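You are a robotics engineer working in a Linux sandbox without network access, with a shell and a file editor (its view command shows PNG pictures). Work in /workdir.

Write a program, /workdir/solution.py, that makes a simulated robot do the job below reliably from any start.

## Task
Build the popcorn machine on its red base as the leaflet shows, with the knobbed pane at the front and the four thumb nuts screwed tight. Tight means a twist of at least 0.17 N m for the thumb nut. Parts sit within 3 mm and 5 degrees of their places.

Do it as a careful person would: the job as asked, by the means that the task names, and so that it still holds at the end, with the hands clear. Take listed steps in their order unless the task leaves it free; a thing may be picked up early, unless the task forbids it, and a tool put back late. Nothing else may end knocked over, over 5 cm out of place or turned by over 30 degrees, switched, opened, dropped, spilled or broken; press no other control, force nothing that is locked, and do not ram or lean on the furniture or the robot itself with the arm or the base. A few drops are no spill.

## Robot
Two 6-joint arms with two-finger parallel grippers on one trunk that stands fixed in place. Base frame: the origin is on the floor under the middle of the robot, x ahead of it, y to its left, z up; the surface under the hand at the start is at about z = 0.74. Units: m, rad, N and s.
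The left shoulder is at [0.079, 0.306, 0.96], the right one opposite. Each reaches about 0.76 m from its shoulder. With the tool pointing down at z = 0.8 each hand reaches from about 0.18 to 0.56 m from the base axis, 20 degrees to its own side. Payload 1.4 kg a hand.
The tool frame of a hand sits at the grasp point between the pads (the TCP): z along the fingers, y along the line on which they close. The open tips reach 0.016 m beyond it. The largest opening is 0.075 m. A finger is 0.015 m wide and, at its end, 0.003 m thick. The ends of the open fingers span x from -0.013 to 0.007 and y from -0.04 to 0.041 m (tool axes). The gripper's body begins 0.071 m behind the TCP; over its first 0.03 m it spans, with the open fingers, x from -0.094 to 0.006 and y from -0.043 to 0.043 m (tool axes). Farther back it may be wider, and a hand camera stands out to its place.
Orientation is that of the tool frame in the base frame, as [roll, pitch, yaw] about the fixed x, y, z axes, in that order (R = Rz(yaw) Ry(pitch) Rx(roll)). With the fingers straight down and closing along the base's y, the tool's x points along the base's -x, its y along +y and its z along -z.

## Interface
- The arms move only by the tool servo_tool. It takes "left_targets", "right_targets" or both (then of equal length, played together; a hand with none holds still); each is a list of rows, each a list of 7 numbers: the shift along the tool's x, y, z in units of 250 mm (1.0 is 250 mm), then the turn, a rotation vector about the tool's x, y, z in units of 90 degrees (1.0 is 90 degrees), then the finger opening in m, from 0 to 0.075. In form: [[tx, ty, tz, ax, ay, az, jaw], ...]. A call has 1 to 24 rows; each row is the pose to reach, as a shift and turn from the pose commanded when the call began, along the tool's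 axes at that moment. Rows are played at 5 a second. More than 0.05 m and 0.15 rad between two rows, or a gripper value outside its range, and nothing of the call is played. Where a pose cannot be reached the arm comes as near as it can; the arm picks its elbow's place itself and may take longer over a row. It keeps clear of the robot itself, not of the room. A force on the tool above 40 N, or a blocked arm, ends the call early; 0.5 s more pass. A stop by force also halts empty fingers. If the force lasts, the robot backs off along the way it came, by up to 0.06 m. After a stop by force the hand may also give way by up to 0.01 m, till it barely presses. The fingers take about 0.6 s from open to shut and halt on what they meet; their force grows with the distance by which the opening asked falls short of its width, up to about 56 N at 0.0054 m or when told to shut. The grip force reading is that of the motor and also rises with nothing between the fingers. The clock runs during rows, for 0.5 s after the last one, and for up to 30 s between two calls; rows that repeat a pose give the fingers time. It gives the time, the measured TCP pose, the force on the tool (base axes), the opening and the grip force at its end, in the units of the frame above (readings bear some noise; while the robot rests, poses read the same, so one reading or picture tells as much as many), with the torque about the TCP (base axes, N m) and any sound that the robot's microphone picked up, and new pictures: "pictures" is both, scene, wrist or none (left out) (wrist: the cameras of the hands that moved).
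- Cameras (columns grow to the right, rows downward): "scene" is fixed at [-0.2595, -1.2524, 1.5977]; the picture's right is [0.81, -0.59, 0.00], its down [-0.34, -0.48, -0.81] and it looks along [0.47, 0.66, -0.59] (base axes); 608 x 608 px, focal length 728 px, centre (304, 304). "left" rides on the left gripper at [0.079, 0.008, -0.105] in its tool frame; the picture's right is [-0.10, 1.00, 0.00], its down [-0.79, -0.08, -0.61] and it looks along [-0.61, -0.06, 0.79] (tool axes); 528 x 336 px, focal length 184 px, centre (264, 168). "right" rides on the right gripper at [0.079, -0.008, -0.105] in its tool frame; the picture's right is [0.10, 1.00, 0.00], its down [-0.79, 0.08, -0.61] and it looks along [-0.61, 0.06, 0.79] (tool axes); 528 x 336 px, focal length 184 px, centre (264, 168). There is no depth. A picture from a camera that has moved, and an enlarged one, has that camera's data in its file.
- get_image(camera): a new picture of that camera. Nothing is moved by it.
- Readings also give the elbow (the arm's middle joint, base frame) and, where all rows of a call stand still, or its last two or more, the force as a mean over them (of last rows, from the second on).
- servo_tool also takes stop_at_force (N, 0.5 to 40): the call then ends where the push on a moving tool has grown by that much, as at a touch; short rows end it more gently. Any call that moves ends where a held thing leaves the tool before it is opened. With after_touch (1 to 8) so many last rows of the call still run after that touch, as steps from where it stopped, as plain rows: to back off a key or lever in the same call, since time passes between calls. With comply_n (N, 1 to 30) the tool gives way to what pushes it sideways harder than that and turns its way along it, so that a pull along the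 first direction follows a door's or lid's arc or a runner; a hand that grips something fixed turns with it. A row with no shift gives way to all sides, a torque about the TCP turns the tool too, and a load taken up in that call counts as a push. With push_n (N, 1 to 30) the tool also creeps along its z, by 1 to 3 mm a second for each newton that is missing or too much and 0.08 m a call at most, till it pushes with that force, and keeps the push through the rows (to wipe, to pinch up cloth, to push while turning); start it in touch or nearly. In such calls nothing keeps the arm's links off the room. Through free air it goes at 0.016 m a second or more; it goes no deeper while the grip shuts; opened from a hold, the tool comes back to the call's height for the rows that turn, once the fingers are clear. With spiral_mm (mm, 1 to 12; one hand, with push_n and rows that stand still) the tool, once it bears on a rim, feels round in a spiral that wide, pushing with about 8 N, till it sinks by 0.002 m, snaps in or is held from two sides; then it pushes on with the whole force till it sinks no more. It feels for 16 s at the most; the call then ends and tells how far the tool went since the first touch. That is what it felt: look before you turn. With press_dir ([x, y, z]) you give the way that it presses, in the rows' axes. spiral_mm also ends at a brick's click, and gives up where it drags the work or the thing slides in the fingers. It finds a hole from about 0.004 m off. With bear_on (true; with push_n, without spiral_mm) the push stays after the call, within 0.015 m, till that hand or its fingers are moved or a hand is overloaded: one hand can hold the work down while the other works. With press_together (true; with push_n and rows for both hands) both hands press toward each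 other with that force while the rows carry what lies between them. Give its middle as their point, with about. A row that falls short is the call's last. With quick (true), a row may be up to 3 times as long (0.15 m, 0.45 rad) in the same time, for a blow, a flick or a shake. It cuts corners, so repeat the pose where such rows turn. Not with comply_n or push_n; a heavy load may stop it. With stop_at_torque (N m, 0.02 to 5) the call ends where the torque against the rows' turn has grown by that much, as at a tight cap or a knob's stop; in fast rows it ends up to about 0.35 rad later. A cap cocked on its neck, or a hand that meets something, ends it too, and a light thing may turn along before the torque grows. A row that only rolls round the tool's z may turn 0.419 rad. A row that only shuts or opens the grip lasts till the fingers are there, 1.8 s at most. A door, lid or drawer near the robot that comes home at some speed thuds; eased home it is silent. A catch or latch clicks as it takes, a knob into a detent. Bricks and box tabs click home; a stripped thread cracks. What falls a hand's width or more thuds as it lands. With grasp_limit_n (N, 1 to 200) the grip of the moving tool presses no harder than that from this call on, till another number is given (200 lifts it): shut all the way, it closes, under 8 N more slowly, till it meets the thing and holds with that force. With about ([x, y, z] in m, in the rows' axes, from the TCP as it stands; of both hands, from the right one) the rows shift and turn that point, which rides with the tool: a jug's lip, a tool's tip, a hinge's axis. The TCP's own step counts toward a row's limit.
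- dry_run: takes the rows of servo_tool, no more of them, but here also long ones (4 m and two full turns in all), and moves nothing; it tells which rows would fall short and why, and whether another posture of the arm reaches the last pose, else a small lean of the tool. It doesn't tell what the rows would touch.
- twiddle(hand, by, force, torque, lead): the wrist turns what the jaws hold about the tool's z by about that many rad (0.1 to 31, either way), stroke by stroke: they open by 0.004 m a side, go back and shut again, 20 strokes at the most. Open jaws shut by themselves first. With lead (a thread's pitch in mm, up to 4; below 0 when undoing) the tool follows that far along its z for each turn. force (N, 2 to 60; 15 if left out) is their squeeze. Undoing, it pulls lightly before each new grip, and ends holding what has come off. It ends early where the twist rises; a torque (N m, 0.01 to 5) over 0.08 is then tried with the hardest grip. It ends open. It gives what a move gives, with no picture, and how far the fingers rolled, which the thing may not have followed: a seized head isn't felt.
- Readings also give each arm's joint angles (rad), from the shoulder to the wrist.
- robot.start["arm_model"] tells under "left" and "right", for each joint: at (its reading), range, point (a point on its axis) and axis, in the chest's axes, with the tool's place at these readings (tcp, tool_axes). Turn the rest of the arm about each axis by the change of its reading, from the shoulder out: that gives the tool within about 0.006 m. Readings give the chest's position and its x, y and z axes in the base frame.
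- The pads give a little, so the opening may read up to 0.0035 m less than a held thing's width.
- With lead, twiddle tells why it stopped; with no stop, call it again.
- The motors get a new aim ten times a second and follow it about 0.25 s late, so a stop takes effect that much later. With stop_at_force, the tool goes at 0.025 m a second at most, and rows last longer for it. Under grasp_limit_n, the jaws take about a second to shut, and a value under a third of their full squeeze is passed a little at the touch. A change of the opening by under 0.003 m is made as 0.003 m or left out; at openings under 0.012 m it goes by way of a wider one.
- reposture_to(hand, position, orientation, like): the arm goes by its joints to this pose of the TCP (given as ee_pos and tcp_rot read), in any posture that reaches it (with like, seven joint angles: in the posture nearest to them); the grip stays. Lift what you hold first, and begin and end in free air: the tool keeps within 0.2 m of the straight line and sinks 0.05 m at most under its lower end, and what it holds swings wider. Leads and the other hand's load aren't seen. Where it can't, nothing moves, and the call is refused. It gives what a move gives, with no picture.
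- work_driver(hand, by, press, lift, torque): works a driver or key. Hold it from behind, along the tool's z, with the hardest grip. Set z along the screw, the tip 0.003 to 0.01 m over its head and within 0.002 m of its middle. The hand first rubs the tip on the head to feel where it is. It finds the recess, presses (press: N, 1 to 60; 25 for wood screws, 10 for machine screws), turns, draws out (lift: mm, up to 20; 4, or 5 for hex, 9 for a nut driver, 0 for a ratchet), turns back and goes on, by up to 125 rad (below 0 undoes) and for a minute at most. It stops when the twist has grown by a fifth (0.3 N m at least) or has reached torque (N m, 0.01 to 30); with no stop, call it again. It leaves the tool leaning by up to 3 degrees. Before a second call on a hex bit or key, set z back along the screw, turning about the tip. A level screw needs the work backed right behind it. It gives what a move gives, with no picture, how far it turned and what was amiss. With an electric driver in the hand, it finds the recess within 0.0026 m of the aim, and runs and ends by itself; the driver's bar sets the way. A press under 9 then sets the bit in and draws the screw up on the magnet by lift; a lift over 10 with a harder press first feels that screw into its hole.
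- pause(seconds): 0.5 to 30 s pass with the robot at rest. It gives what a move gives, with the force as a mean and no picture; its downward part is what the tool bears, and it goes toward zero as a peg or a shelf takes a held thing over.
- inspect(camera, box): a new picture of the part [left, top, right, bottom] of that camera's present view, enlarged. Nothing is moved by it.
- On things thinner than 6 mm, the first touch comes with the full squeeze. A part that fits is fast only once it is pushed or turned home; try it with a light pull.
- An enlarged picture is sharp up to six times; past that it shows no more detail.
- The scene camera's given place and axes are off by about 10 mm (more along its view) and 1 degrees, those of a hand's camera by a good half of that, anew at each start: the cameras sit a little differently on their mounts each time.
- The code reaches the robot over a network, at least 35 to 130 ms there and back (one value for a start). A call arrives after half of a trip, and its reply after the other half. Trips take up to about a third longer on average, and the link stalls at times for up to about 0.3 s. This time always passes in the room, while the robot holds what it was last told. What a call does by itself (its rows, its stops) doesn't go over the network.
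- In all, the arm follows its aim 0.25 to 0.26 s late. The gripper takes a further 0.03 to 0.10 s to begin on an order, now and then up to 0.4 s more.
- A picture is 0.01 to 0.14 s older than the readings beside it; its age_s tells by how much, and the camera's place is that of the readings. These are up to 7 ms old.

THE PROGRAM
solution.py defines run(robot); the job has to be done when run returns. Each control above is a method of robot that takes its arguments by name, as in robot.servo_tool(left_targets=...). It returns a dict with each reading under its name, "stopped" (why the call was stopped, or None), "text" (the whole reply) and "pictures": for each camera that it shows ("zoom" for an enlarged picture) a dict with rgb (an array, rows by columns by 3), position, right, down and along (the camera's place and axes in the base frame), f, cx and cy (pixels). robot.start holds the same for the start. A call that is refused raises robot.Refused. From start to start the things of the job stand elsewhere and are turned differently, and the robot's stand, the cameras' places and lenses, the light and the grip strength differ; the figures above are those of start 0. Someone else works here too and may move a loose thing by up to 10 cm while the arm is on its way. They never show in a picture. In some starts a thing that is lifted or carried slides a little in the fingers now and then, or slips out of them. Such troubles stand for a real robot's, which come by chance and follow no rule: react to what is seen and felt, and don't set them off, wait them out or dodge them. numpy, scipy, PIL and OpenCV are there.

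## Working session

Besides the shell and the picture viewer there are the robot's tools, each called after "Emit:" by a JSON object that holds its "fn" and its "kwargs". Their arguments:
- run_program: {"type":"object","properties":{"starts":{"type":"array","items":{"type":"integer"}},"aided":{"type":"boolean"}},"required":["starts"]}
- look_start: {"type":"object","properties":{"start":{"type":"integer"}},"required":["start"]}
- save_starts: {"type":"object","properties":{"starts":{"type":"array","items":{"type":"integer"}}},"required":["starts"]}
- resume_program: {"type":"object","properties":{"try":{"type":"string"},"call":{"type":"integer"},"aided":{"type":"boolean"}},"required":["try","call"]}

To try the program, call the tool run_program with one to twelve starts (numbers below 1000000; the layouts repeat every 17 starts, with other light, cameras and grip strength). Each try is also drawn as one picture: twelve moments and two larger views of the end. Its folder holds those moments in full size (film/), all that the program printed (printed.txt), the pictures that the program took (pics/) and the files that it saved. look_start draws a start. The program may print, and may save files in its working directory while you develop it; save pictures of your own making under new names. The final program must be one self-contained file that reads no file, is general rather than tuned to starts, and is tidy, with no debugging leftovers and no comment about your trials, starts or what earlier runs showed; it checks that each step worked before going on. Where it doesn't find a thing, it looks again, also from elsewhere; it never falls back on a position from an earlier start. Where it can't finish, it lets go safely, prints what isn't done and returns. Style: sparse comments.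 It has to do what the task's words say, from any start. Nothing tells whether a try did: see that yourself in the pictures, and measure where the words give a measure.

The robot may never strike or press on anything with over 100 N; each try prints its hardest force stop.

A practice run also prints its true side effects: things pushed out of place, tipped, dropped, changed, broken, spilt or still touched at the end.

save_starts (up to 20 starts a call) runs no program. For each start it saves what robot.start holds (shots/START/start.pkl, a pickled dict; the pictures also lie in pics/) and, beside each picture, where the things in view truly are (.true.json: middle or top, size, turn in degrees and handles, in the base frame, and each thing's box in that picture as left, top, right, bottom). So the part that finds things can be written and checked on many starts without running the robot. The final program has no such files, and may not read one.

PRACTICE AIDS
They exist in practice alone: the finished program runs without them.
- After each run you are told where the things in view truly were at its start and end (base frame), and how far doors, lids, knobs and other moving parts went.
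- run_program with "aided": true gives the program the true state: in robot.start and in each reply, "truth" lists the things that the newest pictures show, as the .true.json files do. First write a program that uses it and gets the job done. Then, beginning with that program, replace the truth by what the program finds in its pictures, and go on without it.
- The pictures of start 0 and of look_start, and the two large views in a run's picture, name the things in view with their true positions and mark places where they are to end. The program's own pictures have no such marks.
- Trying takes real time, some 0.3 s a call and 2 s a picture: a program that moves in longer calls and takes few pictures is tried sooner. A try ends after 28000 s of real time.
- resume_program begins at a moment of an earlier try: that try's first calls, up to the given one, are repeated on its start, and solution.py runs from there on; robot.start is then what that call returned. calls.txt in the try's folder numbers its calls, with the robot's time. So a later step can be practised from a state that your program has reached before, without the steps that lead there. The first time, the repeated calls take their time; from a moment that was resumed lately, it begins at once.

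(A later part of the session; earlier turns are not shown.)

```bash
cd /workdir && ls && wc -l src/*.py dev/*.py
```

```text
__pycache__
build.sh
dev
pics
runs
shots
solution.py
src
src_bak5
start0
tmp
   177 src/10_geometry.py
   244 src/20_shapes.py
   186 src/30_vision.py
   175 src/40_arm.py
   140 src/50_world.py
    50 src/60_survey.py
    90 src/62_search.py
    80 src/64_kinds.py
   167 src/70_scene.py
   177 src/74_handling.py
   247 src/76_moving.py
   167 src/78_assembly.py
    85 src/79_screwing.py
   156 src/80_job.py
    30 dev/_w.py
    25 dev/data.py
     9 dev/ed.py
    38 dev/fake.py
    72 dev/harness.py
    82 dev/kin.py
    26 dev/lay.py
    38 dev/load.py
     9 dev/m.py
    60 dev/pshapes.py
    67 dev/sim.py
    27 dev/t1.py
    29 dev/t10.py
    17 dev/t11.py
    14 dev/t12.py
    17 dev/t13.py
    23 dev/t14.py
    48 dev/t2.py
    17 dev/t20.py
    12 dev/t21.py
    24 dev/t22.py
     9 dev/t23.py
    12 dev/t24.py
    17 dev/t25.py
    14 dev/t26.py
     9 dev/t27.py
    11 dev/t28.py
    18 dev/t29.py
    30 dev/t3.py
    18 dev/t30.py
    11 dev/t31.py
    23 dev/t32.py
    12 dev/t33.py
    11 dev/t34.py
    23 dev/t35.py
     5 dev/t36.py
    12 dev/t4.py
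    41 dev/t5.py
    18 dev/t6.py
    23 dev/t7.py
    17 dev/t8.py
    18 dev/t9.py
    10 dev/util.py
   145 dev/vis.py
     5 dev/w_a.py
    30 dev/w_collect.py
    20 dev/w_drag.py
    29 dev/w_dry.py
     4 dev/w_five.py
    19 dev/w_full.py
     3 dev/w_learn.py
    29 dev/w_mix.py
    15 dev/w_pos.py
  3486 total
```

```bash
cd /workdir && cat src/78_assembly.py src/79_screwing.py src/80_job.py
```

```text
# ---------------------------------------------------------------- fitting the parts

SLACK = spread_of(0.15, 1.5)
PLACED = spread_of(3, 30)
WOBBLE = {'post': spread_of(0.3, 11), 'roof': spread_of((1.2, 1.2, 0.4), (3, 3, 10))}


def circling(count, turns):
    angles = np.arange(count) * 2 * PI * turns / count
    return np.c_[np.cos(angles), np.sin(angles), 0 * angles] * np.minimum(1, np.arange(count)[::-1, None] / 3)


class Fitting(Moving):
    """Fits the part in the right hand; poses and forces are in the base's frame, points in the part's."""

    def where(self):
        return inv(self.base.pose()) @ self.right.held.pose()

    def tool_for(self, T):
        return self.base.pose() @ T @ inv(self.right.held.local)

    def bear(self, poses, force=0 * Z, at=0 * Z):
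        if not self.right.steer(self.tool_for(poses), force @ self.base.pose()[:3, :3].T, apply(self.right.held.local, at)):
            raise Trouble('the right arm was stopped')

    def lean(self, point):
        """How far the mates stand from their goals near this point."""
        shifts, weights = [0 * Z], [1]
        for mate in [mate for mate in self.mates if mate.name == 'post'] or self.mates:
            near = apply(inv(mate.goal), point).clip(mate.shape.hull.min(0), mate.shape.hull.max(0))
            shifts.append(apply(mate.local, near) - apply(mate.goal, near))
            weights.append((norm(apply(mate.goal, near) - point) + 0.01) ** -4)
        return np.average(shifts, 0, weights) * (1, 1, 0)

    def sight(self, thing, at=0 * Z):
        """Measure the base, a part and its mates with both cameras; the left camera's own error is worked out with them."""
        bodies, focus = [self.base, thing, *self.mates], apply(thing.pose(), at)
        level = upright((*self.base.pose()[:2, 3], self.table + BASE_TOP), yaw_of(self.base.pose()))
        priors, spreads = zip((level, STEADY), in_hand(thing) if self.right.held is thing else (thing.pose(), PLACED),
                              *((level @ mate.local, WOBBLE[mate.name]) for mate in self.mates))
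        total = np.linalg.inv(block_diag(*spreads, 2 * STEADY))
        pulls, maps, shown = np.zeros(len(total)), np.eye(len(total)).reshape(len(bodies) + 1, 6, -1), set()
        for k in range(2, len(bodies)):
            maps[k, :, :6] = lever(priors[k][:3, 3] - level[:3, 3])
        for arm in (self.right, self.left):
            pictures = [arm.close_up(np.concatenate([body.points(0.008) for body in bodies])), arm.close_up(around(focus, 0.025))]
            for k, (body, prior) in enumerate(zip(bodies, priors)):
                depends = maps[k] + lever(prior[:3, 3] - focus) @ maps[-1] * (arm is self.left)
                gain = np.linalg.solve(total, depends.T).T
                found = self.match(self.views(body.shape, pictures, body), nudge(prior, gain @ pulls), spreads[k] / 2 + gain @ depends.T,
                                   slips(thing) if body is self.right.held else ())
                if found:
                    T, _, information, pull = found
                    damped = depends.T @ np.linalg.inv(2 * np.eye(6) + information @ SLACK)
                    total += damped @ information @ depends
                    pulls += damped @ (pull + information @ diff(T, prior))
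                    shown.add(body)
        if shown <= {thing} or thing not in shown:
            raise Lost(self.base if shown <= {thing} else thing)
        steps = maps @ np.linalg.solve(total, pulls)
        log('   sight', *(diff(nudge(prior, step), body.pose()) * 1000 for body, prior, step in zip(bodies[:2], priors, steps)), steps[-1] * 1000)
        for body, prior, step in zip(bodies, priors, steps):
            body.put(nudge(prior, step), body.carrier)
        log('   leans', [self.lean(apply(mate.goal, mate.shape.hull[:, 2].max() * Z))[:2] * 1000 for mate in self.mates])

    def hover(self, wanted, at=0 * Z, tolerance=0.002):
        """Bring the held part to a pose, by sight; gives that pose as shifted with the mates."""
        thing = self.right.held
        target = pose(self.lean(apply(wanted, at))) @ wanted
        for _ in range(4):
            self.right.reach(self.tool_for(target), 0.004, 0.008)
            self.sight(thing, at)
            if not thing.shape.period:
                respin = spun(yaw_of(inv(self.where()) @ wanted))
                thing.local, thing.grip = thing.local @ respin, inv(respin) @ thing.grip
            target = pose(self.lean(apply(wanted, at))) @ wanted
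            miss = diff(self.where() @ pose(at), target @ pose(at))
            log('hover', miss * 1000)
            miss = norm(miss * (1, 1, 0.5, 0.05, 0.05, 0.05))
            if miss < tolerance:
                break
        if miss > 2 * tolerance:
            raise Trouble('the %s could not be held over its place' % thing.name)
        return target

    def approach(self, rim):
        """Hold the part over its seat, with the left camera watching its foot."""
        arm, thing = self.right, self.right.held
        self.rest(self.left)
        self.travel(arm, arm.joints(self.tool_for(up(0.025) @ rim))[0])
        watched = apply(self.base.pose() @ up(0.003) @ rim, thing.shape.hull[thing.shape.hull[:, 2] < 0.006])
        self.view(self.left, watched, 0.2, [thing], unit(watched.mean(0) - (arm.pose() @ arm.mount)[:3, 3]))
        self.check_hold(arm)
        self.hover(up(0.015) @ rim, tolerance=0.005)

    def awkwardness(self, T):
        tools = self.tool_for(T)[None, None]
        return (self.effort(self.right, tools) + self.crowding(self.right, tools, self.right.gap, [self.right.held]))[0]

    def tuck(self, rim, attempt):
        """Start a square foot in its socket: lean it, dip the low corner in, slide that home and straighten up."""
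        side = self.right.held.grip[:3, 1]
        corners = [0.01 * (i * np.cross(side, Z) + j * side) for i, j in CORNERS]
        leanings = [rim @ about(corner, np.cross(Z, unit(corner)) * 0.14) for corner in corners]
        (usable,) = cheapest(np.array([self.awkwardness(T) for T in leanings]) + 0.3 * (CORNERS[:, 0] < 0), 3)
        if not len(usable):
            raise Trouble('there is no room to lean the post')
        corner, leaning = corners[usable[attempt % len(usable)]], leanings[usable[attempt % len(usable)]]
        toward = rim[:3, :3] @ unit(corner)
        short = pose(-0.004 * toward) @ leaning
        self.hover(up(0.003) @ short, corner)
        self.bear(between(up(0.003) @ short, up(-0.002) @ short, 6), np.linspace(0, -1.5, 6)[:, None] * Z, corner)
        log('  landed', (apply(self.where(), corner) - apply(rim, corner)) * 1000, toward, self.right.force())
        self.bear(between(up(-0.002) @ short, up(-0.003) @ leaning, 8), np.linspace(0.2, 1.5, 8)[:, None] * toward - 1.5 * Z, corner)
        log('  slid', (apply(self.where(), corner) - apply(rim, corner)) * 1000)
        twist = spun(0.025 * circling(16, 4)[:, 0])
        self.bear(between(up(-0.003) @ leaning, up(-0.006) @ rim, 16) @ twist, np.linspace(1.2, 0.3, 16)[:, None] * toward - 2 * Z, corner)
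        log('  straight', diff(self.where(), rim) * 1000)
        return norm(diff(self.where(), rim)[:2]) < 0.004

    def catch(self, T, corner, way, bias=0 * Z):
        """Land a corner beside its groove and push it across till it drops in."""
        spot, sunk = apply(T, corner), up(-0.003) @ T
        self.bear(between(self.where(), sunk, 5), np.linspace(0, 1, 5)[:, None] * (bias - Z), corner)
        for push in np.arange(0.15, 3, 0.3):
            moved = apply(self.where(), corner) - spot
            log('  catch', round(push, 1), round(moved @ way * 1000, 1), moved * 1000, self.right.force())
            if moved[2] < -0.0035 or moved @ way > 0.009:
                break
            sunk = pose((moved @ way + 0.001) * way) @ up(-0.003) @ T
            self.bear([sunk] * 2, bias + push * way - 1.5 * Z, corner)
        return moved @ way < 0.009

    def slot(self, rim, half, dip, way, shove):
        """Start a plate in its grooves: first the end under the hand, then the other."""
        plate = self.right.held
        end = min((1, -1), key=lambda end: self.awkwardness(rim @ about(end * half * X, 0.12 * end * Y))
                  - 0.4 * np.sign(end * (plate.grip[0, 3] - 0.02 * plate.grip[0, 2])))
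        first, along, across = end * half * X, end * rim[:3, 0], way * rim[:3, 1]
        start = pose(0.003 * Z - 0.002 * along - 0.002 * across) @ rim @ about(first, 0.12 * end * Y)
        if not self.catch(up(-0.003) @ self.hover(start, first), first, across):
            return False

        def second_start():
            near, far = self.lean(apply(rim, first)), self.lean(apply(rim, -first))
            shift = max(far @ along + 0.001, near @ along - 0.0015) * along + (near @ across) * across
            swing = (0.002 - (far - near) @ across) / (2 * half) * way * end
            return pose(shift) @ rim @ about(-first, dip / (2 * half) * end * Y) @ about(first, swing * Z)

        self.bear(between(self.where(), second_start() @ about(first, 0.0015 / half * end * Y), 5))
        self.sight(plate, -first)
        log('  second', (apply(self.where(), -first) - apply(second_start(), -first)) * 1000, (apply(self.where(), first) - apply(rim, first)) * 1000, along, across)
        return self.catch(second_start(), -first, across, shove * along)

    def sink(self, goal, sway):
        """Lower the held part to its goal, circling where it sticks; True once it is there."""
        for strength in (0.3, 0.6, 1, 1):
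            height = self.where()[2, 3] - goal[2, 3]
            steps = np.r_[np.linspace(height, 0, 3 + int(max(height, 0) / 0.008))[1:], np.zeros(8)]
            rounds = circling(len(steps), len(steps) / 6)
            self.bear(up(steps) @ goal @ spun(0.02 * strength * rounds[:, 0]), rounds * sway * strength - (2 + 2 * strength) * Z)
            log('  sunk', diff(self.where(), goal) * 1000)
            if strength > 0.3 and self.where()[2, 3] - goal[2, 3] < 0.002:
                return True
        return False


# ---------------------------------------------------------------- the thumb nuts

TIGHT = 0.3
NUT_OPENING = 0.037


class Screwing(Fitting):
    def stroke(self, goal, tilt):
        """The longest run of tool poses, at this tilt, that turns a nut at this goal clockwise."""
        place, arm = (self.base.pose() @ goal)[:3, 3], self.right
        tools = tool(place + 0.0205 * Z, bearing(arm, place) - degrees(-150, 150, 7.5), np.full(41, tilt))
        free = self.effort(arm, up(np.array([0, 0.03]))[None] @ tools[:, None]) < 1.0
        free[free] = np.isfinite(self.crowding(arm, up(0.002) @ tools[free][:, None], NUT_OPENING, self.named('nut')))
        return max((tools[i:j] for i, j in np.flatnonzero(np.diff(np.r_[0, free, 0])).reshape(-1, 2)), key=len, default=tools[:0])[:24]

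    def stroke_costs(self, goal):
        """For each grip on a nut, how short a stroke it allows."""
        lengths = np.array([len(self.stroke(goal, tilt)) for tilt in TILTS])
        log('strokes', lengths)
        costs = np.where(lengths > 6, 1.2 * (1 - lengths / max(lengths.max(), 1)) + 0.5 * (TILTS > 0.65), np.inf)
        return np.resize(costs, len(KINDS['nut'].grips))

    def twist(self):
        """The clockwise torque that the right hand exerts about the vertical through its grasp point."""
        arm = self.right
        return -np.linalg.solve(jacobian(arm.q, arm.side), STIFFNESS * (arm.aim - arm.q - arm.sag))[5]

    def start_nut(self, goal, depth):
        """Set the held nut on its stud and give it a first turn."""
        arm, nut = self.right, self.right.held
        tools = self.stroke(goal, np.arccos(-nut.grip[2, 2]) * -np.sign(nut.grip[2, 0]))
        if len(tools) < 5:
            raise Trouble('there is no room to turn the nut')
        poses = goal @ spun(yaw_of(inv(self.base.pose() @ goal) @ tools @ inv(nut.grip)))
        self.approach(up(depth) @ poses[0])
        for _ in range(4):
            seated = up(-0.004) @ self.hover(up(depth + 0.003) @ poses[0], tolerance=0.0012)
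            self.bear(between(self.where(), seated, 4), np.linspace(0, -1, 4)[:, None] * Z)
            log('  nut down', diff(self.where(), goal)[:3] * 1000, arm.force())
            rounds = circling(24, 3) * np.linspace(0.4, 1, 24)[:, None]
            self.bear(pose(0.001 * rounds) @ seated, rounds - 1.5 * Z)
            log('  nut stirred', diff(self.where(), goal)[:3] * 1000, arm.force())
            self.sight(nut)
            miss = (self.where()[:3, 3] - goal[:3, 3] - self.lean(goal[:3, 3])) * (1, 1, 0)
            log('  nut seen', miss * 1000, diff(self.where(), goal)[2] * 1000, self.where()[:2, 2] * 1000)
            if norm(miss) < 0.0012:
                break
        else:
            raise Trouble('the nut missed its stud')
        poses = up(-0.001) @ pose(self.where()[:3, 3] - goal[:3, 3]) @ poses
        arm.grip(0, 2, grasp_limit_n=15)
        self.bear(poses, -2.5 * Z)
        log('  nut turned', diff(self.where(), goal)[:3] * 1000, self.right.force(), round(self.twist(), 3))
        self.let_go(arm, self.base)

    def tighten(self, nut, goal):
        """Turn the nut stroke by stroke; a light grip limits the twist and is raised till the twist is enough."""
        arm, lengths = self.right, [len(self.stroke(goal, tilt)) - 8 * abs(tilt) for tilt in TILTS[:-1]]
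        tools = self.stroke(pose(self.lean(goal[:3, 3])) @ goal, TILTS[np.argmax(lengths)])
        arm.jaw = NUT_OPENING
        self.travel(arm, arm.joints(up(0.03) @ tools[0])[0])
        arm.reach(tools[0], 0.002, 0.006)
        squeeze, twists = 10, []
        for count in range(int(14 * 48 / len(tools))):
            arm.grip(0, 2, grasp_limit_n=squeeze)
            if not nut.kind.least < arm.gap < nut.kind.width + 0.004:
                arm.grip(NUT_OPENING)
                raise Lost(nut)
            arm.steer(tools[1:], -1.5 * Z)
            twists.append(self.twist())
            log('  stroke', count, len(tools), squeeze, round(twists[-1], 3), round(arm.gap * 1000, 1), diff(arm.pose(), tools[-1]) * 1000, (arm.aim - arm.q - arm.sag) * 1000, arm.robot.last['right_ft_torque'], arm.robot.last['right_grip_force'])
            arm.send([arm.q + arm.sag] * 2, NUT_OPENING)
            if count % 4 == 3: probe(self, nut, goal)
            grown = min(twists[-2:]) - np.median(twists[:3])
            if count > 3 and grown > TIGHT:
                break
            if count > 3 and grown > 0.08:
                squeeze = min(squeeze * 1.3, 50)
            arm.steer(tools[-2::-1])
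        arm.line(up(0.03) @ arm.pose())
        nut.local = pose(self.lean(goal[:3, 3])) @ goal
        if grown < TIGHT:
            raise Trouble('the nut did not come tight')


# ---------------------------------------------------------------- the job

ATTEMPTS = 8


class Job(Screwing):
    def seat(self, goal, depth):
        """Fit the held part at its goal, which lies this far below where it first meets its seat."""
        thing, rim = self.right.held, up(depth) @ goal
        self.approach(rim)
        for attempt in range(4):
            if thing.name == 'post':
                started = self.tuck(rim, attempt)
            elif thing.kind.passable:
                started = self.slot(rim, thing.shape.hull[:, 0].max(), min(0.008, depth / 3), (-1) ** attempt, 0.8 * (thing.name == 'sign'))
            else:
                self.hover(up(0.004) @ rim)
                started = True
            if started and self.sink(pose(self.lean(goal[:3, 3]) * (thing.name != 'roof')) @ goal, 1 if thing.kind.level > 0.06 else 4):
                return
            self.bear(between(self.where(), up(0.008) @ rim, 4 + int(depth / 0.01)))
        raise Trouble('the %s did not go in' % thing.name)

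    def misfit(self, thing, goal):
        """How far a part on the base is from its goal; under 1 will do."""
        middle = thing.shape.hull[:, 2].max() / 2 * Z
        shift = apply(thing.local, middle) - apply(goal, middle) - self.lean(apply(goal, middle)) * (thing.name != 'roof')
        askew = wrap(yaw_of(inv(goal) @ thing.local), thing.shape.period) if thing.shape.period and thing.name != 'stirrer' else 0
        guided = thing.kind.level > 0.06 or thing.name in ('nut', 'cup')
        return max(norm(shift[:2]) / (0.004 if guided else 0.0024), shift[2] / 0.0017, -shift[2] / 0.004,
                   norm(thing.local[:2, 2]) / 0.07, abs(askew) / (0.15 if guided else 0.06))

    def install(self, thing, goal, depth):
        if thing.name != 'nut':
            goal = self.fetch(thing, turned(goal, thing.shape.period), depth)
            self.seat(goal, depth)
            self.let_go(self.right, self.base)
        else:
            if thing.carrier is not self.base or norm((thing.local - goal)[:2, 3]) > 0.006:
                self.fetch(thing, turned(goal, 0), depth, self.stroke_costs(goal))
                self.start_nut(goal, depth)
            self.tighten(thing, goal)
        self.sight(thing)
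        log('PLACED', thing.name, diff(thing.local, goal) * 1000, round(self.misfit(thing, goal), 2))
        if self.misfit(thing, goal) > 1:
            raise Trouble('the %s does not sit right' % thing.name)
        thing.fitted, thing.goal = True, goal
        if thing.name == 'post':
            thing.local = goal

    def back_off(self):
        for arm in (self.right, self.left):
            for _ in range(6 if arm.held else 2):
                if self.clearance(arm, arm.q, arm.gap, load=arm.held and (arm.held, arm.held.local))[0] > 0.012:
                    break
                arm.line(up(0.03) @ arm.pose() if arm.held else arm.pose() @ up(-0.03))

    def refind(self, thing):
        """Look for a thing where it was, then round about there, then all over the table."""
        if isinstance(thing.carrier, Arm):
            self.travel(thing.carrier, thing.carrier.joints(up(0.02) @ thing.carrier.pose())[0])
            return
        if thing.dropped:
            below = upright((*thing.pose()[:2, 3], self.table + thing.kind.floor), yaw_of(thing.pose()))
            thing.local, thing.dropped = thing.home if norm((below - thing.home)[:2, 3]) < 0.02 else below, False
        place, pictures = thing.pose()[:3, 3], []
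        if thing.carrier is None:
            place = np.r_[place[:2], self.table]
        arms = sorted((self.left, self.right), key=lambda arm: norm(place - shoulder(arm.side)))
        for arm in arms:
            self.rest(arm)
        for arm in arms:
            try:
                self.view(arm, around(place + 0.05 * Z, 0.03), 0.28, [thing])
            except Trouble:
                continue
            pictures.append(arm.close_up(around(place, 0.13)))
            shot('lost_%d' % Spy.n, pictures[-1])
            shown = self.look(arm, thing, 2 * NUDGED)
            self.rest(arm)
            if shown:
                return
        for shift in (None, 0, 0.15):
            for arm in arms * (shift is not None):
                pictures += self.sweep(arm, shift)
                self.rest(arm)
            score, T = Survey(self, pictures).find(thing.kind, thing=thing)[0]
            log('refind', thing.name, round(score, 2), T is not None and diff(T, thing.pose()) * 1000)
            if score > 0.25:
                thing.put(T)
                return
        raise Trouble('the %s was not found again' % thing.name)

    def persist(self, action, *arguments):
        """Carry a step through, getting clear and looking again whenever it fails."""
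        lost = None
        for attempt in range(ATTEMPTS):
            try:
                if attempt:
                    self.back_off()
                if lost:
                    self.refind(lost)
                    lost = None
                return action(*arguments)
            except (Trouble, ValueError, self.right.robot.Refused) as trouble:
                log('TROUBLE', trouble, where_from(self))
                lost, last = getattr(trouble, 'thing', lost), trouble
        raise Trouble(last)

    def steps(self):
        """The leaflet's steps: part, its place on the base (mm), its turn, and how deep it goes in (mm)."""
        yield from (('pan', (0, 0, -4), 0, 58.5), ('heater', (0, 0, -0.8), 0, 55), ('pot', (0, 0, 20.5), 0, 34),
                    ('stirrer', (0, 0, 24.6), 0, 30), ('lid', (0, 0, 64.5), 0, 4))
        self.persist(self.bring_base)
        sockets = sorted(SOCKETS, key=lambda at: -norm(apply(self.base.pose(), np.r_[at, 0] * MM) - shoulder(-1)))
        yield from (('post', (*at, -27), 0, 27) for at in sockets)
        yield from (('narrow pane', (way * sockets[0][0], 0, 0), PI / 2, 130) for way in (1, -1))
        yield from (('wide pane', (0, 65, 0), 0, 130), ('knobbed pane', (0, -65, 0), 0, 130), ('roof', (0, 0, 130), 0, 17))
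        yield from (('nut', (*at, 138), 0, 9) for at in sockets)
        yield from (('cup', (0, 36, 119.7), 0, 18.3), ('sign', (0, -10, 143), 0, 15))

    def step(self, name, at, yaw, depth):
        thing = min((thing for thing in self.named(name) if not thing.fitted), key=lambda thing: thing.pose()[0, 3])
        goal = upright(np.array(at) * MM, yaw)
        self.mates = [mate for mate in self.things if mate.fitted and mate.name in WOBBLE
                      and mate.distance(apply(self.base.pose() @ goal, thing.shape.hull)).min() < 0.011]
        self.persist(self.install, thing, goal, depth * MM)

    def put_back(self, arm):
        if arm.held:
            self.rest(self.other(arm))
            self.set_down(arm, arm.held.home)

    def withdraw(self):
        """Put down whatever is still held and take both hands away."""
        for action in (self.put_back, self.rest):
            for arm in (self.left, self.right):
                try:
                    self.persist(action, arm)
                except Trouble as trouble:
                    print('While withdrawing:', trouble)


def run(robot):
    job = Job(robot)
    try:
        job.learn()
        for step in job.steps():
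            job.step(*step)
    except Trouble as trouble:
        print('Stopped:', trouble)
    job.withdraw()
    left = [thing.name for thing in job.things if thing.kind and not thing.fitted and thing.name != 'base']
    print('Not done: ' + (', '.join(left) or 'everything') if left or not job.named('nut') else 'The popcorn machine is built.')
```

```bash
cd /workdir && cat src/10_geometry.py src/40_arm.py src/50_world.py
```

```text
"""Builds the popcorn machine with two arms, guided by the hand cameras."""
import functools
import itertools

import cv2
import numpy as np
from scipy.linalg import block_diag
from scipy.optimize import least_squares
from scipy.spatial.distance import cdist
from scipy.spatial.transform import Rotation

MM = 1e-3
PI = np.pi
X, Y, Z = np.eye(3)
CORNERS = np.array([(1, 1), (-1, 1), (-1, -1), (1, -1)])
norm = np.linalg.norm


class Trouble(Exception):
    """A step did not work; the caller may try again."""


class Lost(Trouble):
    """A thing is not where it was thought to be."""

    def __init__(self, thing):
        super().__init__('the %s is not where it was' % thing.name)
        self.thing = thing


# ---------------------------------------------------------------- poses

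def turn(axis, angle):
    angle = np.asarray(angle, float)
    i, j = (axis + 1) % 3, (axis + 2) % 3
    R = np.zeros(angle.shape + (3, 3))
    R[..., axis, axis] = 1
    R[..., i, i] = R[..., j, j] = np.cos(angle)
    R[..., j, i] = np.sin(angle)
    R[..., i, j] = -np.sin(angle)
    return R


def pose(p=(0, 0, 0), R=np.eye(3)):
    p = np.asarray(p, float)
    T = np.zeros(np.broadcast_shapes(p.shape[:-1], R.shape[:-2]) + (4, 4))
    T[..., :3, :3], T[..., :3, 3], T[..., 3, 3] = R, p, 1
    return T


def upright(p, yaw=0.0):
    return pose(p, turn(2, yaw))


def inv(T):
    R = np.swapaxes(T[..., :3, :3], -1, -2)
    return pose(-(R @ T[..., :3, 3:])[..., 0], R)


def apply(T, points):
    points = np.asarray(points, float)
    if points.ndim == 1:
        return T[..., :3, :3] @ points + T[..., :3, 3]
    return points @ np.swapaxes(T[..., :3, :3], -1, -2) + T[..., None, :3, 3]


def matrix(vector):
    return Rotation.from_rotvec(vector).as_matrix()


def nudge(T, d):
    """T shifted by d[:3] and turned about its own origin by d[3:], in outer axes."""
    d = np.asarray(d, float)
    return pose(T[..., :3, 3] + d[..., :3], matrix(d[..., 3:]) @ T[..., :3, :3])


def diff(A, B):
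    R = A[..., :3, :3] @ np.swapaxes(B[..., :3, :3], -1, -2)
    return np.concatenate([A[..., :3, 3] - B[..., :3, 3], Rotation.from_matrix(R).as_rotvec()], -1)


def between(A, B, count):
    return nudge(A, np.linspace(0, 1, count + 1)[1:, None] * diff(B, A))


def about(point, vector):
    R = matrix(vector)
    return pose(point - R @ point, R)


def lever(offset):
    """Takes a small shift and turn about one point to the same about a point this far from it."""
    return np.block([[np.eye(3), np.cross(offset, np.eye(3))], [np.zeros((3, 3)), np.eye(3)]])


def yaw_of(T):
    return np.arctan2(T[..., 1, 0] - T[..., 0, 1], T[..., 0, 0] + T[..., 1, 1])


def wrap(angle, period=2 * PI):
    return (angle + period / 2) % period - period / 2


def unit(v):
    return v / np.maximum(norm(v, axis=-1, keepdims=True), 1e-12)


def grid(*axes):
    return np.array(list(itertools.product(*axes)), float).T


def tool(p, heading=0.0, pitch=0.0, roll=0.0):
    """Tool pose: fingers down, then pitched towards the heading and rolled."""
    return pose(p, turn(2, heading) @ turn(1, PI - np.asarray(pitch)) @ turn(2, roll))


# ---------------------------------------------------------------- kinematics

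AXES = (2, 1, 1, 1, 0, 2)
LINKS = np.array([(0, 0, 0), (20, 0, 0), (0, 0, 264), (-60, 0, 245), (0, 0, 74), (0, 0, 0)]) * MM
TIP = np.array([44, 0, 166.3]) * MM
LOW = np.array([-2.583, -1.536, 0.035, -1.536, -1.536, -2.059])
HIGH = np.array([2.583, 2.059, 3.054, 1.536, 1.536, 2.059])
MASSES = ((1, 1.3, (0, 0, .13)), (2, 1.0, (-.05, 0, .13)), (3, .45, (0, 0, .05)), (5, 1.0, (0, 0, .08)))


def shoulder(side):
    return np.array([0.06, 0.3 * side, 0.96])


def frames(q, side):
    T, out = pose(shoulder(side)), []
    for j in range(6):
        T = T @ pose(LINKS[j], turn(AXES[j], q[..., j]))
        out.append(T)
    return out + [T @ pose(TIP)]


def forward(q, side):
    return frames(q, side)[-1]


def inverse(T, side):
    """Joint angles for tool poses, and how far they stay inside the arm's range."""
    wrist = apply(T, -TIP) - shoulder(side)
    q1 = np.arctan2(wrist[..., 1], wrist[..., 0])
    M = turn(2, -q1) @ T[..., :3, :3]
    q5 = -np.arcsin(np.clip(M[..., 1, 2], -1, 1))
    q6 = np.arctan2(M[..., 1, 0], M[..., 1, 1])
    pitch = np.arctan2(M[..., 0, 2], M[..., 2, 2]) % (2 * PI)
    r = np.hypot(wrist[..., 0], wrist[..., 1]) - LINKS[1, 0] - LINKS[4, 2] * np.sin(pitch)
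    z = wrist[..., 2] - LINKS[4, 2] * np.cos(pitch)
    a, b, d = LINKS[2, 2], norm(LINKS[3]), np.hypot(r, z)
    bend = np.arccos(np.clip((d * d - a * a - b * b) / (2 * a * b), -1, 1))
    q2 = np.arctan2(r, z) - np.arctan2(b * np.sin(bend), a + b * np.cos(bend))
    q3 = bend + np.arctan2(-LINKS[3, 0], LINKS[3, 2])
    q = np.stack([q1, q2, q3, pitch - q2 - q3, q5, q6], -1)
    return q, np.minimum(np.minimum(q - LOW, HIGH - q).min(-1), (a + b - d) * 8)


def jacobian(q, side):
    F = frames(q, side)
    axes = np.stack([F[j][..., :3, AXES[j]] for j in range(6)], -2)
    levers = np.stack([F[6][..., :3, 3] - F[j][..., :3, 3] for j in range(6)], -2)
    return np.concatenate([np.cross(axes, levers), axes], -1)


def weight_torque(q, side):
    F, torque = frames(q, side), np.zeros(q.shape)
    for link, mass, centre in MASSES:
        p = apply(F[link], centre)
        for j in range(link + 1):
            moment = np.cross(p - F[j][..., :3, 3], -9.81 * mass * Z)
            torque[..., j] += (moment * F[j][..., :3, AXES[j]]).sum(-1)
    return torque


# ---------------------------------------------------------------- one arm

OPEN = 0.075
STIFFNESS = np.array([80, 80, 80, 10, 10, 10])
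DEADBAND = np.array([5.5, 10.5, 8, 6, 5, 8]) * 1e-3
GIVE = np.array([0, 0.8, 1.1, 4, 3.5, 0]) * 1e-3
BEND = np.array([0.08, 0.07, 0.09, 0.04, 0.035, 0.03])
SAG = np.array([10, 45, 35, 80, 80, 50]) * 1e-3
LASH = np.array([1.9, 0, 0, 0, 0, 1.1]) * 1e-3


class Arm:
    """Moves one arm by its joints and keeps the difference between read and true angles."""

    def __init__(self, robot, name):
        self.robot, self.name, self.side = robot, name, 1 if name == 'left' else -1
        self.aim, self.bias = None, np.zeros(3)
        self.read(robot.start)
        self.given_mount = inv(self.read_pose) @ self.camera_of(robot.start['pictures'][name])
        self.mount, self.offset, self.give = self.given_mount, np.zeros(6), GIVE
        self.aim, self.in_step = self.q, False
        self.sag = np.zeros(6)
        self.jaw, self.held, self.grey = OPEN, None, np.full(3, 95.0)

    @staticmethod
    def camera_of(data):
        return pose(data['position'], Rotation.from_matrix(np.c_[data['right'], data['down'], data['along']]).as_matrix())

    def read(self, reply):
        angles = Rotation.from_euler('xyz', reply[self.name + '_tcp_rot'])
        self.read_pose = pose(reply[self.name + '_ee_pos'], angles.as_matrix())
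        self.take(pose(self.bias) @ self.read_pose)
        self.gap = reply[self.name + '_finger_gap']

    def take(self, T):
        self.q = inverse(T, self.side)[0]
        if self.aim is not None:
            lag = self.aim - self.q
            self.q -= LASH * np.tanh(lag / 0.002) + BEND * (lag - lag.clip(-DEADBAND, DEADBAND))

    def error(self, q):
        return self.offset + self.give * weight_torque(q, self.side)

    def pose(self, q=None):
        q = self.q if q is None else q
        return forward(q + self.error(q), self.side)

    def joints(self, T):
        """The readings at which the tool truly has these poses, and the room left to the limits."""
        q, room = inverse(T, self.side)
        q = q - self.error(q)
        return q, np.minimum(room, np.minimum(q - LOW, HIGH - q).min(-1))

    def photo(self, box=None):
        if box is None:
            data = self.robot.get_image(camera=self.name)['pictures'][self.name]
        else:
            data = self.robot.inspect(camera=self.name, box=[float(v) for v in box])['pictures']['zoom']
        T = self.camera_of(data) @ inv(self.given_mount)
        self.bias = (T - self.read_pose)[:3, 3].clip(-0.002, 0.002)
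        self.take(T)
        return Picture(data, self)

    def pixels(self, points, q=None):
        """Where points lie in the camera's whole view, and how far ahead of it."""
        lens = self.robot.start['pictures'][self.name]
        local = apply(inv(self.pose(q) @ self.mount), points)
        return lens['f'] * local[..., :2] / np.maximum(local[..., 2:], MM) + (lens['cx'], lens['cy']), local[..., 2]

    def view_size(self):
        return np.array(self.robot.start['pictures'][self.name]['rgb'].shape[1::-1])

    def close_up(self, points, most=5.0):
        size = self.view_size()
        pixels = self.pixels(points)[0].clip(0, size)
        low, high = pixels.min(0), pixels.max(0)
        span = size * np.clip(((high - low + 16) / size).max(), 1 / most, 1)
        corner = ((low + high - span) / 2).clip(0, size - span)
        return self.photo([*corner, *(corner + span)])

    def resync(self, q=None):
        """Give the arm an absolute aim, since its rows are all relative to the last one."""
        q = (self.q if q is None else q).clip(LOW + 0.02, HIGH - 0.02)
        T, s = forward(q, self.side), -self.side
        like = [s * q[0], q[1], 0, q[2], q[3], s * q[4] + PI / 2, s * q[5]]
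        try:
            reply = self.robot.reposture_to(hand=self.name, position=T[:3, 3].tolist(), like=[float(a) for a in like],
                                            orientation=Rotation.from_matrix(T[:3, :3]).as_euler('xyz').tolist())
        except self.robot.Refused:
            return
        self.aim, self.in_step = q, not reply['stopped']
        self.read(reply)

    def send(self, aims, jaw=None, **options):
        """Play joint aims, a row each; long steps are split. False if the arm did not get through."""
        self.jaw = self.jaw if jaw is None else float(np.clip(jaw, 0, OPEN))
        rows = [self.aim]
        for aim in np.clip(aims, LOW + 0.005, HIGH - 0.005):
            step = diff(forward(aim, self.side), forward(rows[-1], self.side))
            count = 1 + int(max(norm(step[:3]) / 0.045, norm(step[3:]) / 0.14))
            rows += list(np.linspace(rows[-1], aim, count + 1)[1:])
        for first in range(1, len(rows), 24):
            batch = np.array(rows[first:first + 24])
            steps = diff(inv(forward(self.aim, self.side)) @ forward(batch, self.side), np.eye(4))
            table = np.c_[steps[:, :3] / 0.25, steps[:, 3:] / (PI / 2), [self.jaw] * len(batch)]
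            reply = self.robot.servo_tool(**{self.name + '_targets': table.tolist()}, **options)
            self.aim = batch[-1]
            self.read(reply)
            through = not reply['stopped'] and not any(key.startswith(self.name + ' hand') for key in reply)
            if not through:
                self.aim, self.in_step = self.q, False
            if self.held and self.gap < self.held.kind.least:
                thing, self.held, self.sag = self.held, None, 0 * self.sag
                thing.put(thing.pose())
                thing.dropped = True
                raise Lost(thing)
            if not through:
                return False
        return True

    def glide(self, path, speed=1.0):
        """Follow joint waypoints, easing into and out of each leg."""
        rows, start = [], self.aim
        for goal in np.asarray(path) + self.sag:
            T = forward(np.linspace(start, goal, 9), self.side)
            steps = diff(T[1:], T[:-1])
            length = max(norm(steps[:, :3], axis=1).max() / 0.043, norm(steps[:, 3:], axis=1).max() / 0.13) * 8 / speed
            pace = np.r_[0.4, np.ones(int(length)), 0.4]
            rows += list(start + (np.cumsum(pace) / pace.sum())[:, None] * (goal - start))
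            start = goal
        return self.send(rows + rows[-1:])

    def levers(self, q, at):
        """Joint torques for a unit force along each axis, at a point that rides with the tool."""
        J = jacobian(q, self.side)
        return J[..., :3] + np.cross(J[..., 3:], (forward(q, self.side)[..., :3, :3] @ at)[..., None, :])

    def steer(self, poses, force=0 * Z, at=0 * Z, **options):
        """Follow tool poses, a row each, leading each joint through its friction and bearing on with the force."""
        path, way, mark, aims = self.joints(np.reshape(poses, (-1, 4, 4)))[0], np.zeros(6), self.q, []
        for q, push in zip(path, np.broadcast_to(force, (len(path), 3))):
            moved = abs(q - mark) > 0.001
            way, mark = np.where(moved, np.sign(q - mark), way), np.where(moved, q, mark)
            aims.append(q + self.sag + way * DEADBAND + self.levers(q, at) @ push / STIFFNESS)
        return self.send(aims, **options)

    def line(self, goal, step=0.012, **options):
        far = diff(goal, self.pose())
        return self.steer(between(self.pose(), goal, 2 + int(max(norm(far[:3]), norm(far[3:]) * 0.2) / step)), **options)

    def reach(self, goal, tolerance=0.002, step=0.012):
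        """Go straight to a pose in free air, learning how much the arm sags."""
        sag = self.sag
        for attempt in range(3):
            if not self.line(goal, step):
                break
            miss = self.joints(goal)[0] - self.q
            if norm(diff(goal, self.pose())[:3]) > 0.008 and attempt:
                break
            self.sag = (self.sag + miss ** 3 / (miss ** 2 + 0.005 ** 2)).clip(-SAG, SAG)
            if norm(diff(goal, self.pose()) * (1, 1, 1, 0.2, 0.2, 0.2)) < tolerance:
                return
        if norm(diff(goal, self.pose()) * (1, 1, 1, 0.2, 0.2, 0.2)) > tolerance + 0.004:
            self.sag = sag
            raise Trouble('the %s arm is held back' % self.name)

    def force(self, at=0 * Z):
        """The force that the tool exerts, from how far the soft joints are held back."""
        weight = 1 / (DEADBAND * STIFFNESS)
        return np.linalg.lstsq(self.levers(self.q, at) * weight[:, None], (self.aim - self.q - self.sag) / DEADBAND, rcond=None)[0]

    def grip(self, jaw, rows=4, **options):
        return self.send([self.aim] * rows, jaw, **options)


# ---------------------------------------------------------------- things and free paths

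class Thing:
    """A part, whose pose is kept relative to what carries it: the table, a hand or the base."""

    def __init__(self, name, shape, T, carrier=None):
        self.name, self.shape, self.carrier, self.local = name, shape, carrier, T
        self.kind, self.grip, self.goal, self.home = None, None, None, T
        self.fitted = self.dropped = False

    def pose(self):
        return self.local if self.carrier is None else self.carrier.pose() @ self.local

    def put(self, T, carrier=None):
        self.carrier, self.local = carrier, T if carrier is None else inv(carrier.pose()) @ T

    def points(self, margin=0.0):
        return (apply(self.pose(), self.shape.hull)[:, None] + np.r_[np.eye(3), -np.eye(3)] * margin).reshape(-1, 3)

    def distance(self, points, T=None, within=0.1):
        local = apply(inv(self.pose() if T is None else T), points.reshape(-1, 3))
        hull = self.shape.hull
        out = norm(np.maximum(np.maximum(hull.min(0) - local, local - hull.max(0)), 0), axis=1)
        near = out < within
        out[near] = np.maximum(self.shape.distance(local[near]), np.where(out[near] > 0, out[near], -1))
        return out.reshape(points.shape[:-1])


ARM_BALLS = [(1, (0, 0, z), 0.05) for z in (0, .07, .14, .2, .264)]
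ARM_BALLS += [(2, (-.06, 0, z), 0.04) for z in (0, .06, .12, .18, .245)] + [(3, (0, 0, .074), 0.048)]


def arm_balls(q, side, jaw):
    """Centres and radii of spheres that fill the arm; the hand's come first."""
    F, hand = frames(q, side), hand_balls(jaw, side)
    links = np.stack([apply(F[link], at) for link, at, _ in ARM_BALLS], -2)
    return np.concatenate([apply(F[6], hand[:, :3]), links], -2), np.r_[hand[:, 3], [r for _, _, r in ARM_BALLS]]


class World:
    def __init__(self, robot):
        self.left, self.right = Arm(robot, 'left'), Arm(robot, 'right')
        self.table, self.things, self.mates = 0.74, [], []
        body = Shape().block(310, 860, 760, 852).drum(70, 852, 70, 1600, (-40, 0))
        for side in (-1, 1):
            body.drum(110, 852, 110, 1010, (60, 300 * side))
        self.body = Thing('robot', body, np.eye(4))
        self.random = np.random.default_rng(0)

    def other(self, arm):
        return self.left if arm is self.right else self.right

    def clearance(self, arm, q, jaw, skip=(), load=None, partner=True, extra=()):
        """Least distance from the arm, and from a load (thing, pose in the tool), to everything else."""
        q = np.atleast_2d(q)
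        true = q + arm.error(q)
        centres, radii = arm_balls(true, arm.side, jaw)
        own = np.arange(len(radii)) >= len(radii) - len(ARM_BALLS)
        if load:
            points = apply(forward(true, arm.side) @ load[1], load[0].shape.hull)
            centres = np.concatenate([centres, points], 1)
            radii, own = np.r_[radii, np.zeros(points.shape[1])], np.r_[own, np.zeros(points.shape[1], bool)]
            skip = (*skip, load[0])
        least = (centres[..., 2] - radii).min(1) - self.table
        least = np.minimum(least, (self.body.distance(centres[:, ~own]) - radii[~own]).min(1) - 0.012)
        for thing in (*self.things, *extra):
            if thing not in skip:
                least = np.minimum(least, (thing.distance(centres) - radii).min(1))
        if partner:
            other = self.other(arm)
            theirs, sizes = arm_balls(other.q + other.error(other.q), other.side, other.gap)
            near = norm(centres[:, ::4, None] - theirs[::4], axis=-1).min((1, 2)) < 0.25
            if near.any():
                apart = norm(centres[near, :, None] - theirs, axis=-1) - radii[:, None] - sizes
                least[near] = np.minimum(least[near], apart.min((1, 2)) - 0.005)
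        return least

    def route(self, arm, goal, margin=0.025):
        """Joint waypoints to the goal through free air, by growing a tree from either end."""
        load, jaw, draw = arm.held and (arm.held, arm.held.local), max(arm.gap, arm.jaw), self.random
        ends = np.array([arm.q, goal])
        at_ends = self.clearance(arm, ends, jaw, load=load)

        def span(a, b):
            return norm((a - b) * (0.45, 0.4, 0.35, 0.22, 0.18, 0.13), axis=-1)

        def advance(a, b):
            """The share of the way from a to b that is free."""
            shares = np.linspace(0, 1, 3 + int(span(a, b) / 0.012))
            for stride in (4, 1):
                q = a + shares[::stride, None] * (b - a)
                need = np.minimum(margin, (at_ends - 0.002 + 6 * margin * span(q[:, None], ends)).min(1))
                blocked = np.flatnonzero(self.clearance(arm, q, jaw, load=load) < need)
                shares = shares[:max(blocked[0] * stride - 1, 1)] if len(blocked) else shares
            return shares[-1]

        def grow(tree, target):
            path = min(tree, key=lambda path: span(path[-1], target))
            share = advance(path[-1], target)
            if share == 1 or share * span(path[-1], target) > 0.02:
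                tree.append(path + [path[-1] + share * (target - path[-1])])
            return share == 1

        trees = [[arm.q]], [[goal]]
        if advance(*ends) == 1:
            return [goal]
        for k in range(160):
            mine, scatter = trees[k % 2], min(0.1 + k / 120, 0.6)
            if k % 4 < 2:
                lift, back = ((0, 0.05), (0.06, 0), (0.04, 0.04), (0.12, 0), (0, 0.1), (0.12, 0.05))[k // 4 % 6]
                T = arm.pose(mine[draw.integers(len(mine))][-1])
                target = arm.joints(pose(lift * Z) @ T @ pose(-back * Z))[0]
            else:
                target = arm.q + draw.random() * (goal - arm.q) + scatter * draw.normal((0, -1, 0, -1, 0, 0))
            grow(mine, target.clip(np.maximum(LOW + 0.06, (-9, -9, 0.5, -9, -9, -9)), HIGH - 0.06))
            if grow(trees[1 - k % 2], mine[-1][-1]):
                rest, path = trees[0][-1] + trees[1][-1][-2::-1], []
                while len(rest) > 1:
                    rest = next((rest[j:] for j in range(len(rest) - 1, 1, -1) if advance(rest[0], rest[j]) == 1), rest[1:])
                    path.append(rest[0])
                return path
        if margin > 0.008:
            return self.route(arm, goal, margin / 2)
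        raise Trouble('no free way for the %s arm' % arm.name)

    def travel(self, arm, goal):
        if not arm.in_step and self.clearance(arm, arm.q, arm.gap, load=arm.held and (arm.held, arm.held.local))[0] > 0.02:
            arm.resync()
        if not arm.glide(self.route(arm, goal), 0.7 if arm.held else 1.0):
            raise Trouble('the %s arm was stopped on its way' % arm.name)

    def screens(self, arm, *things):
        """What may hide these things from the arm's camera, apart from its own hand."""
        out = [(other.shape, other.pose(), 0.001) for other in self.things if other not in things and len(other.shape.lines)]
        return out + [(hand_solids(self.other(arm).gap), self.other(arm).pose(), 0.003)]

    def views(self, shape, pictures, *things):
        return [(shape, picture, hand_screen(picture, 0.0015) + self.screens(picture.arm, *things)) for picture in pictures]
```

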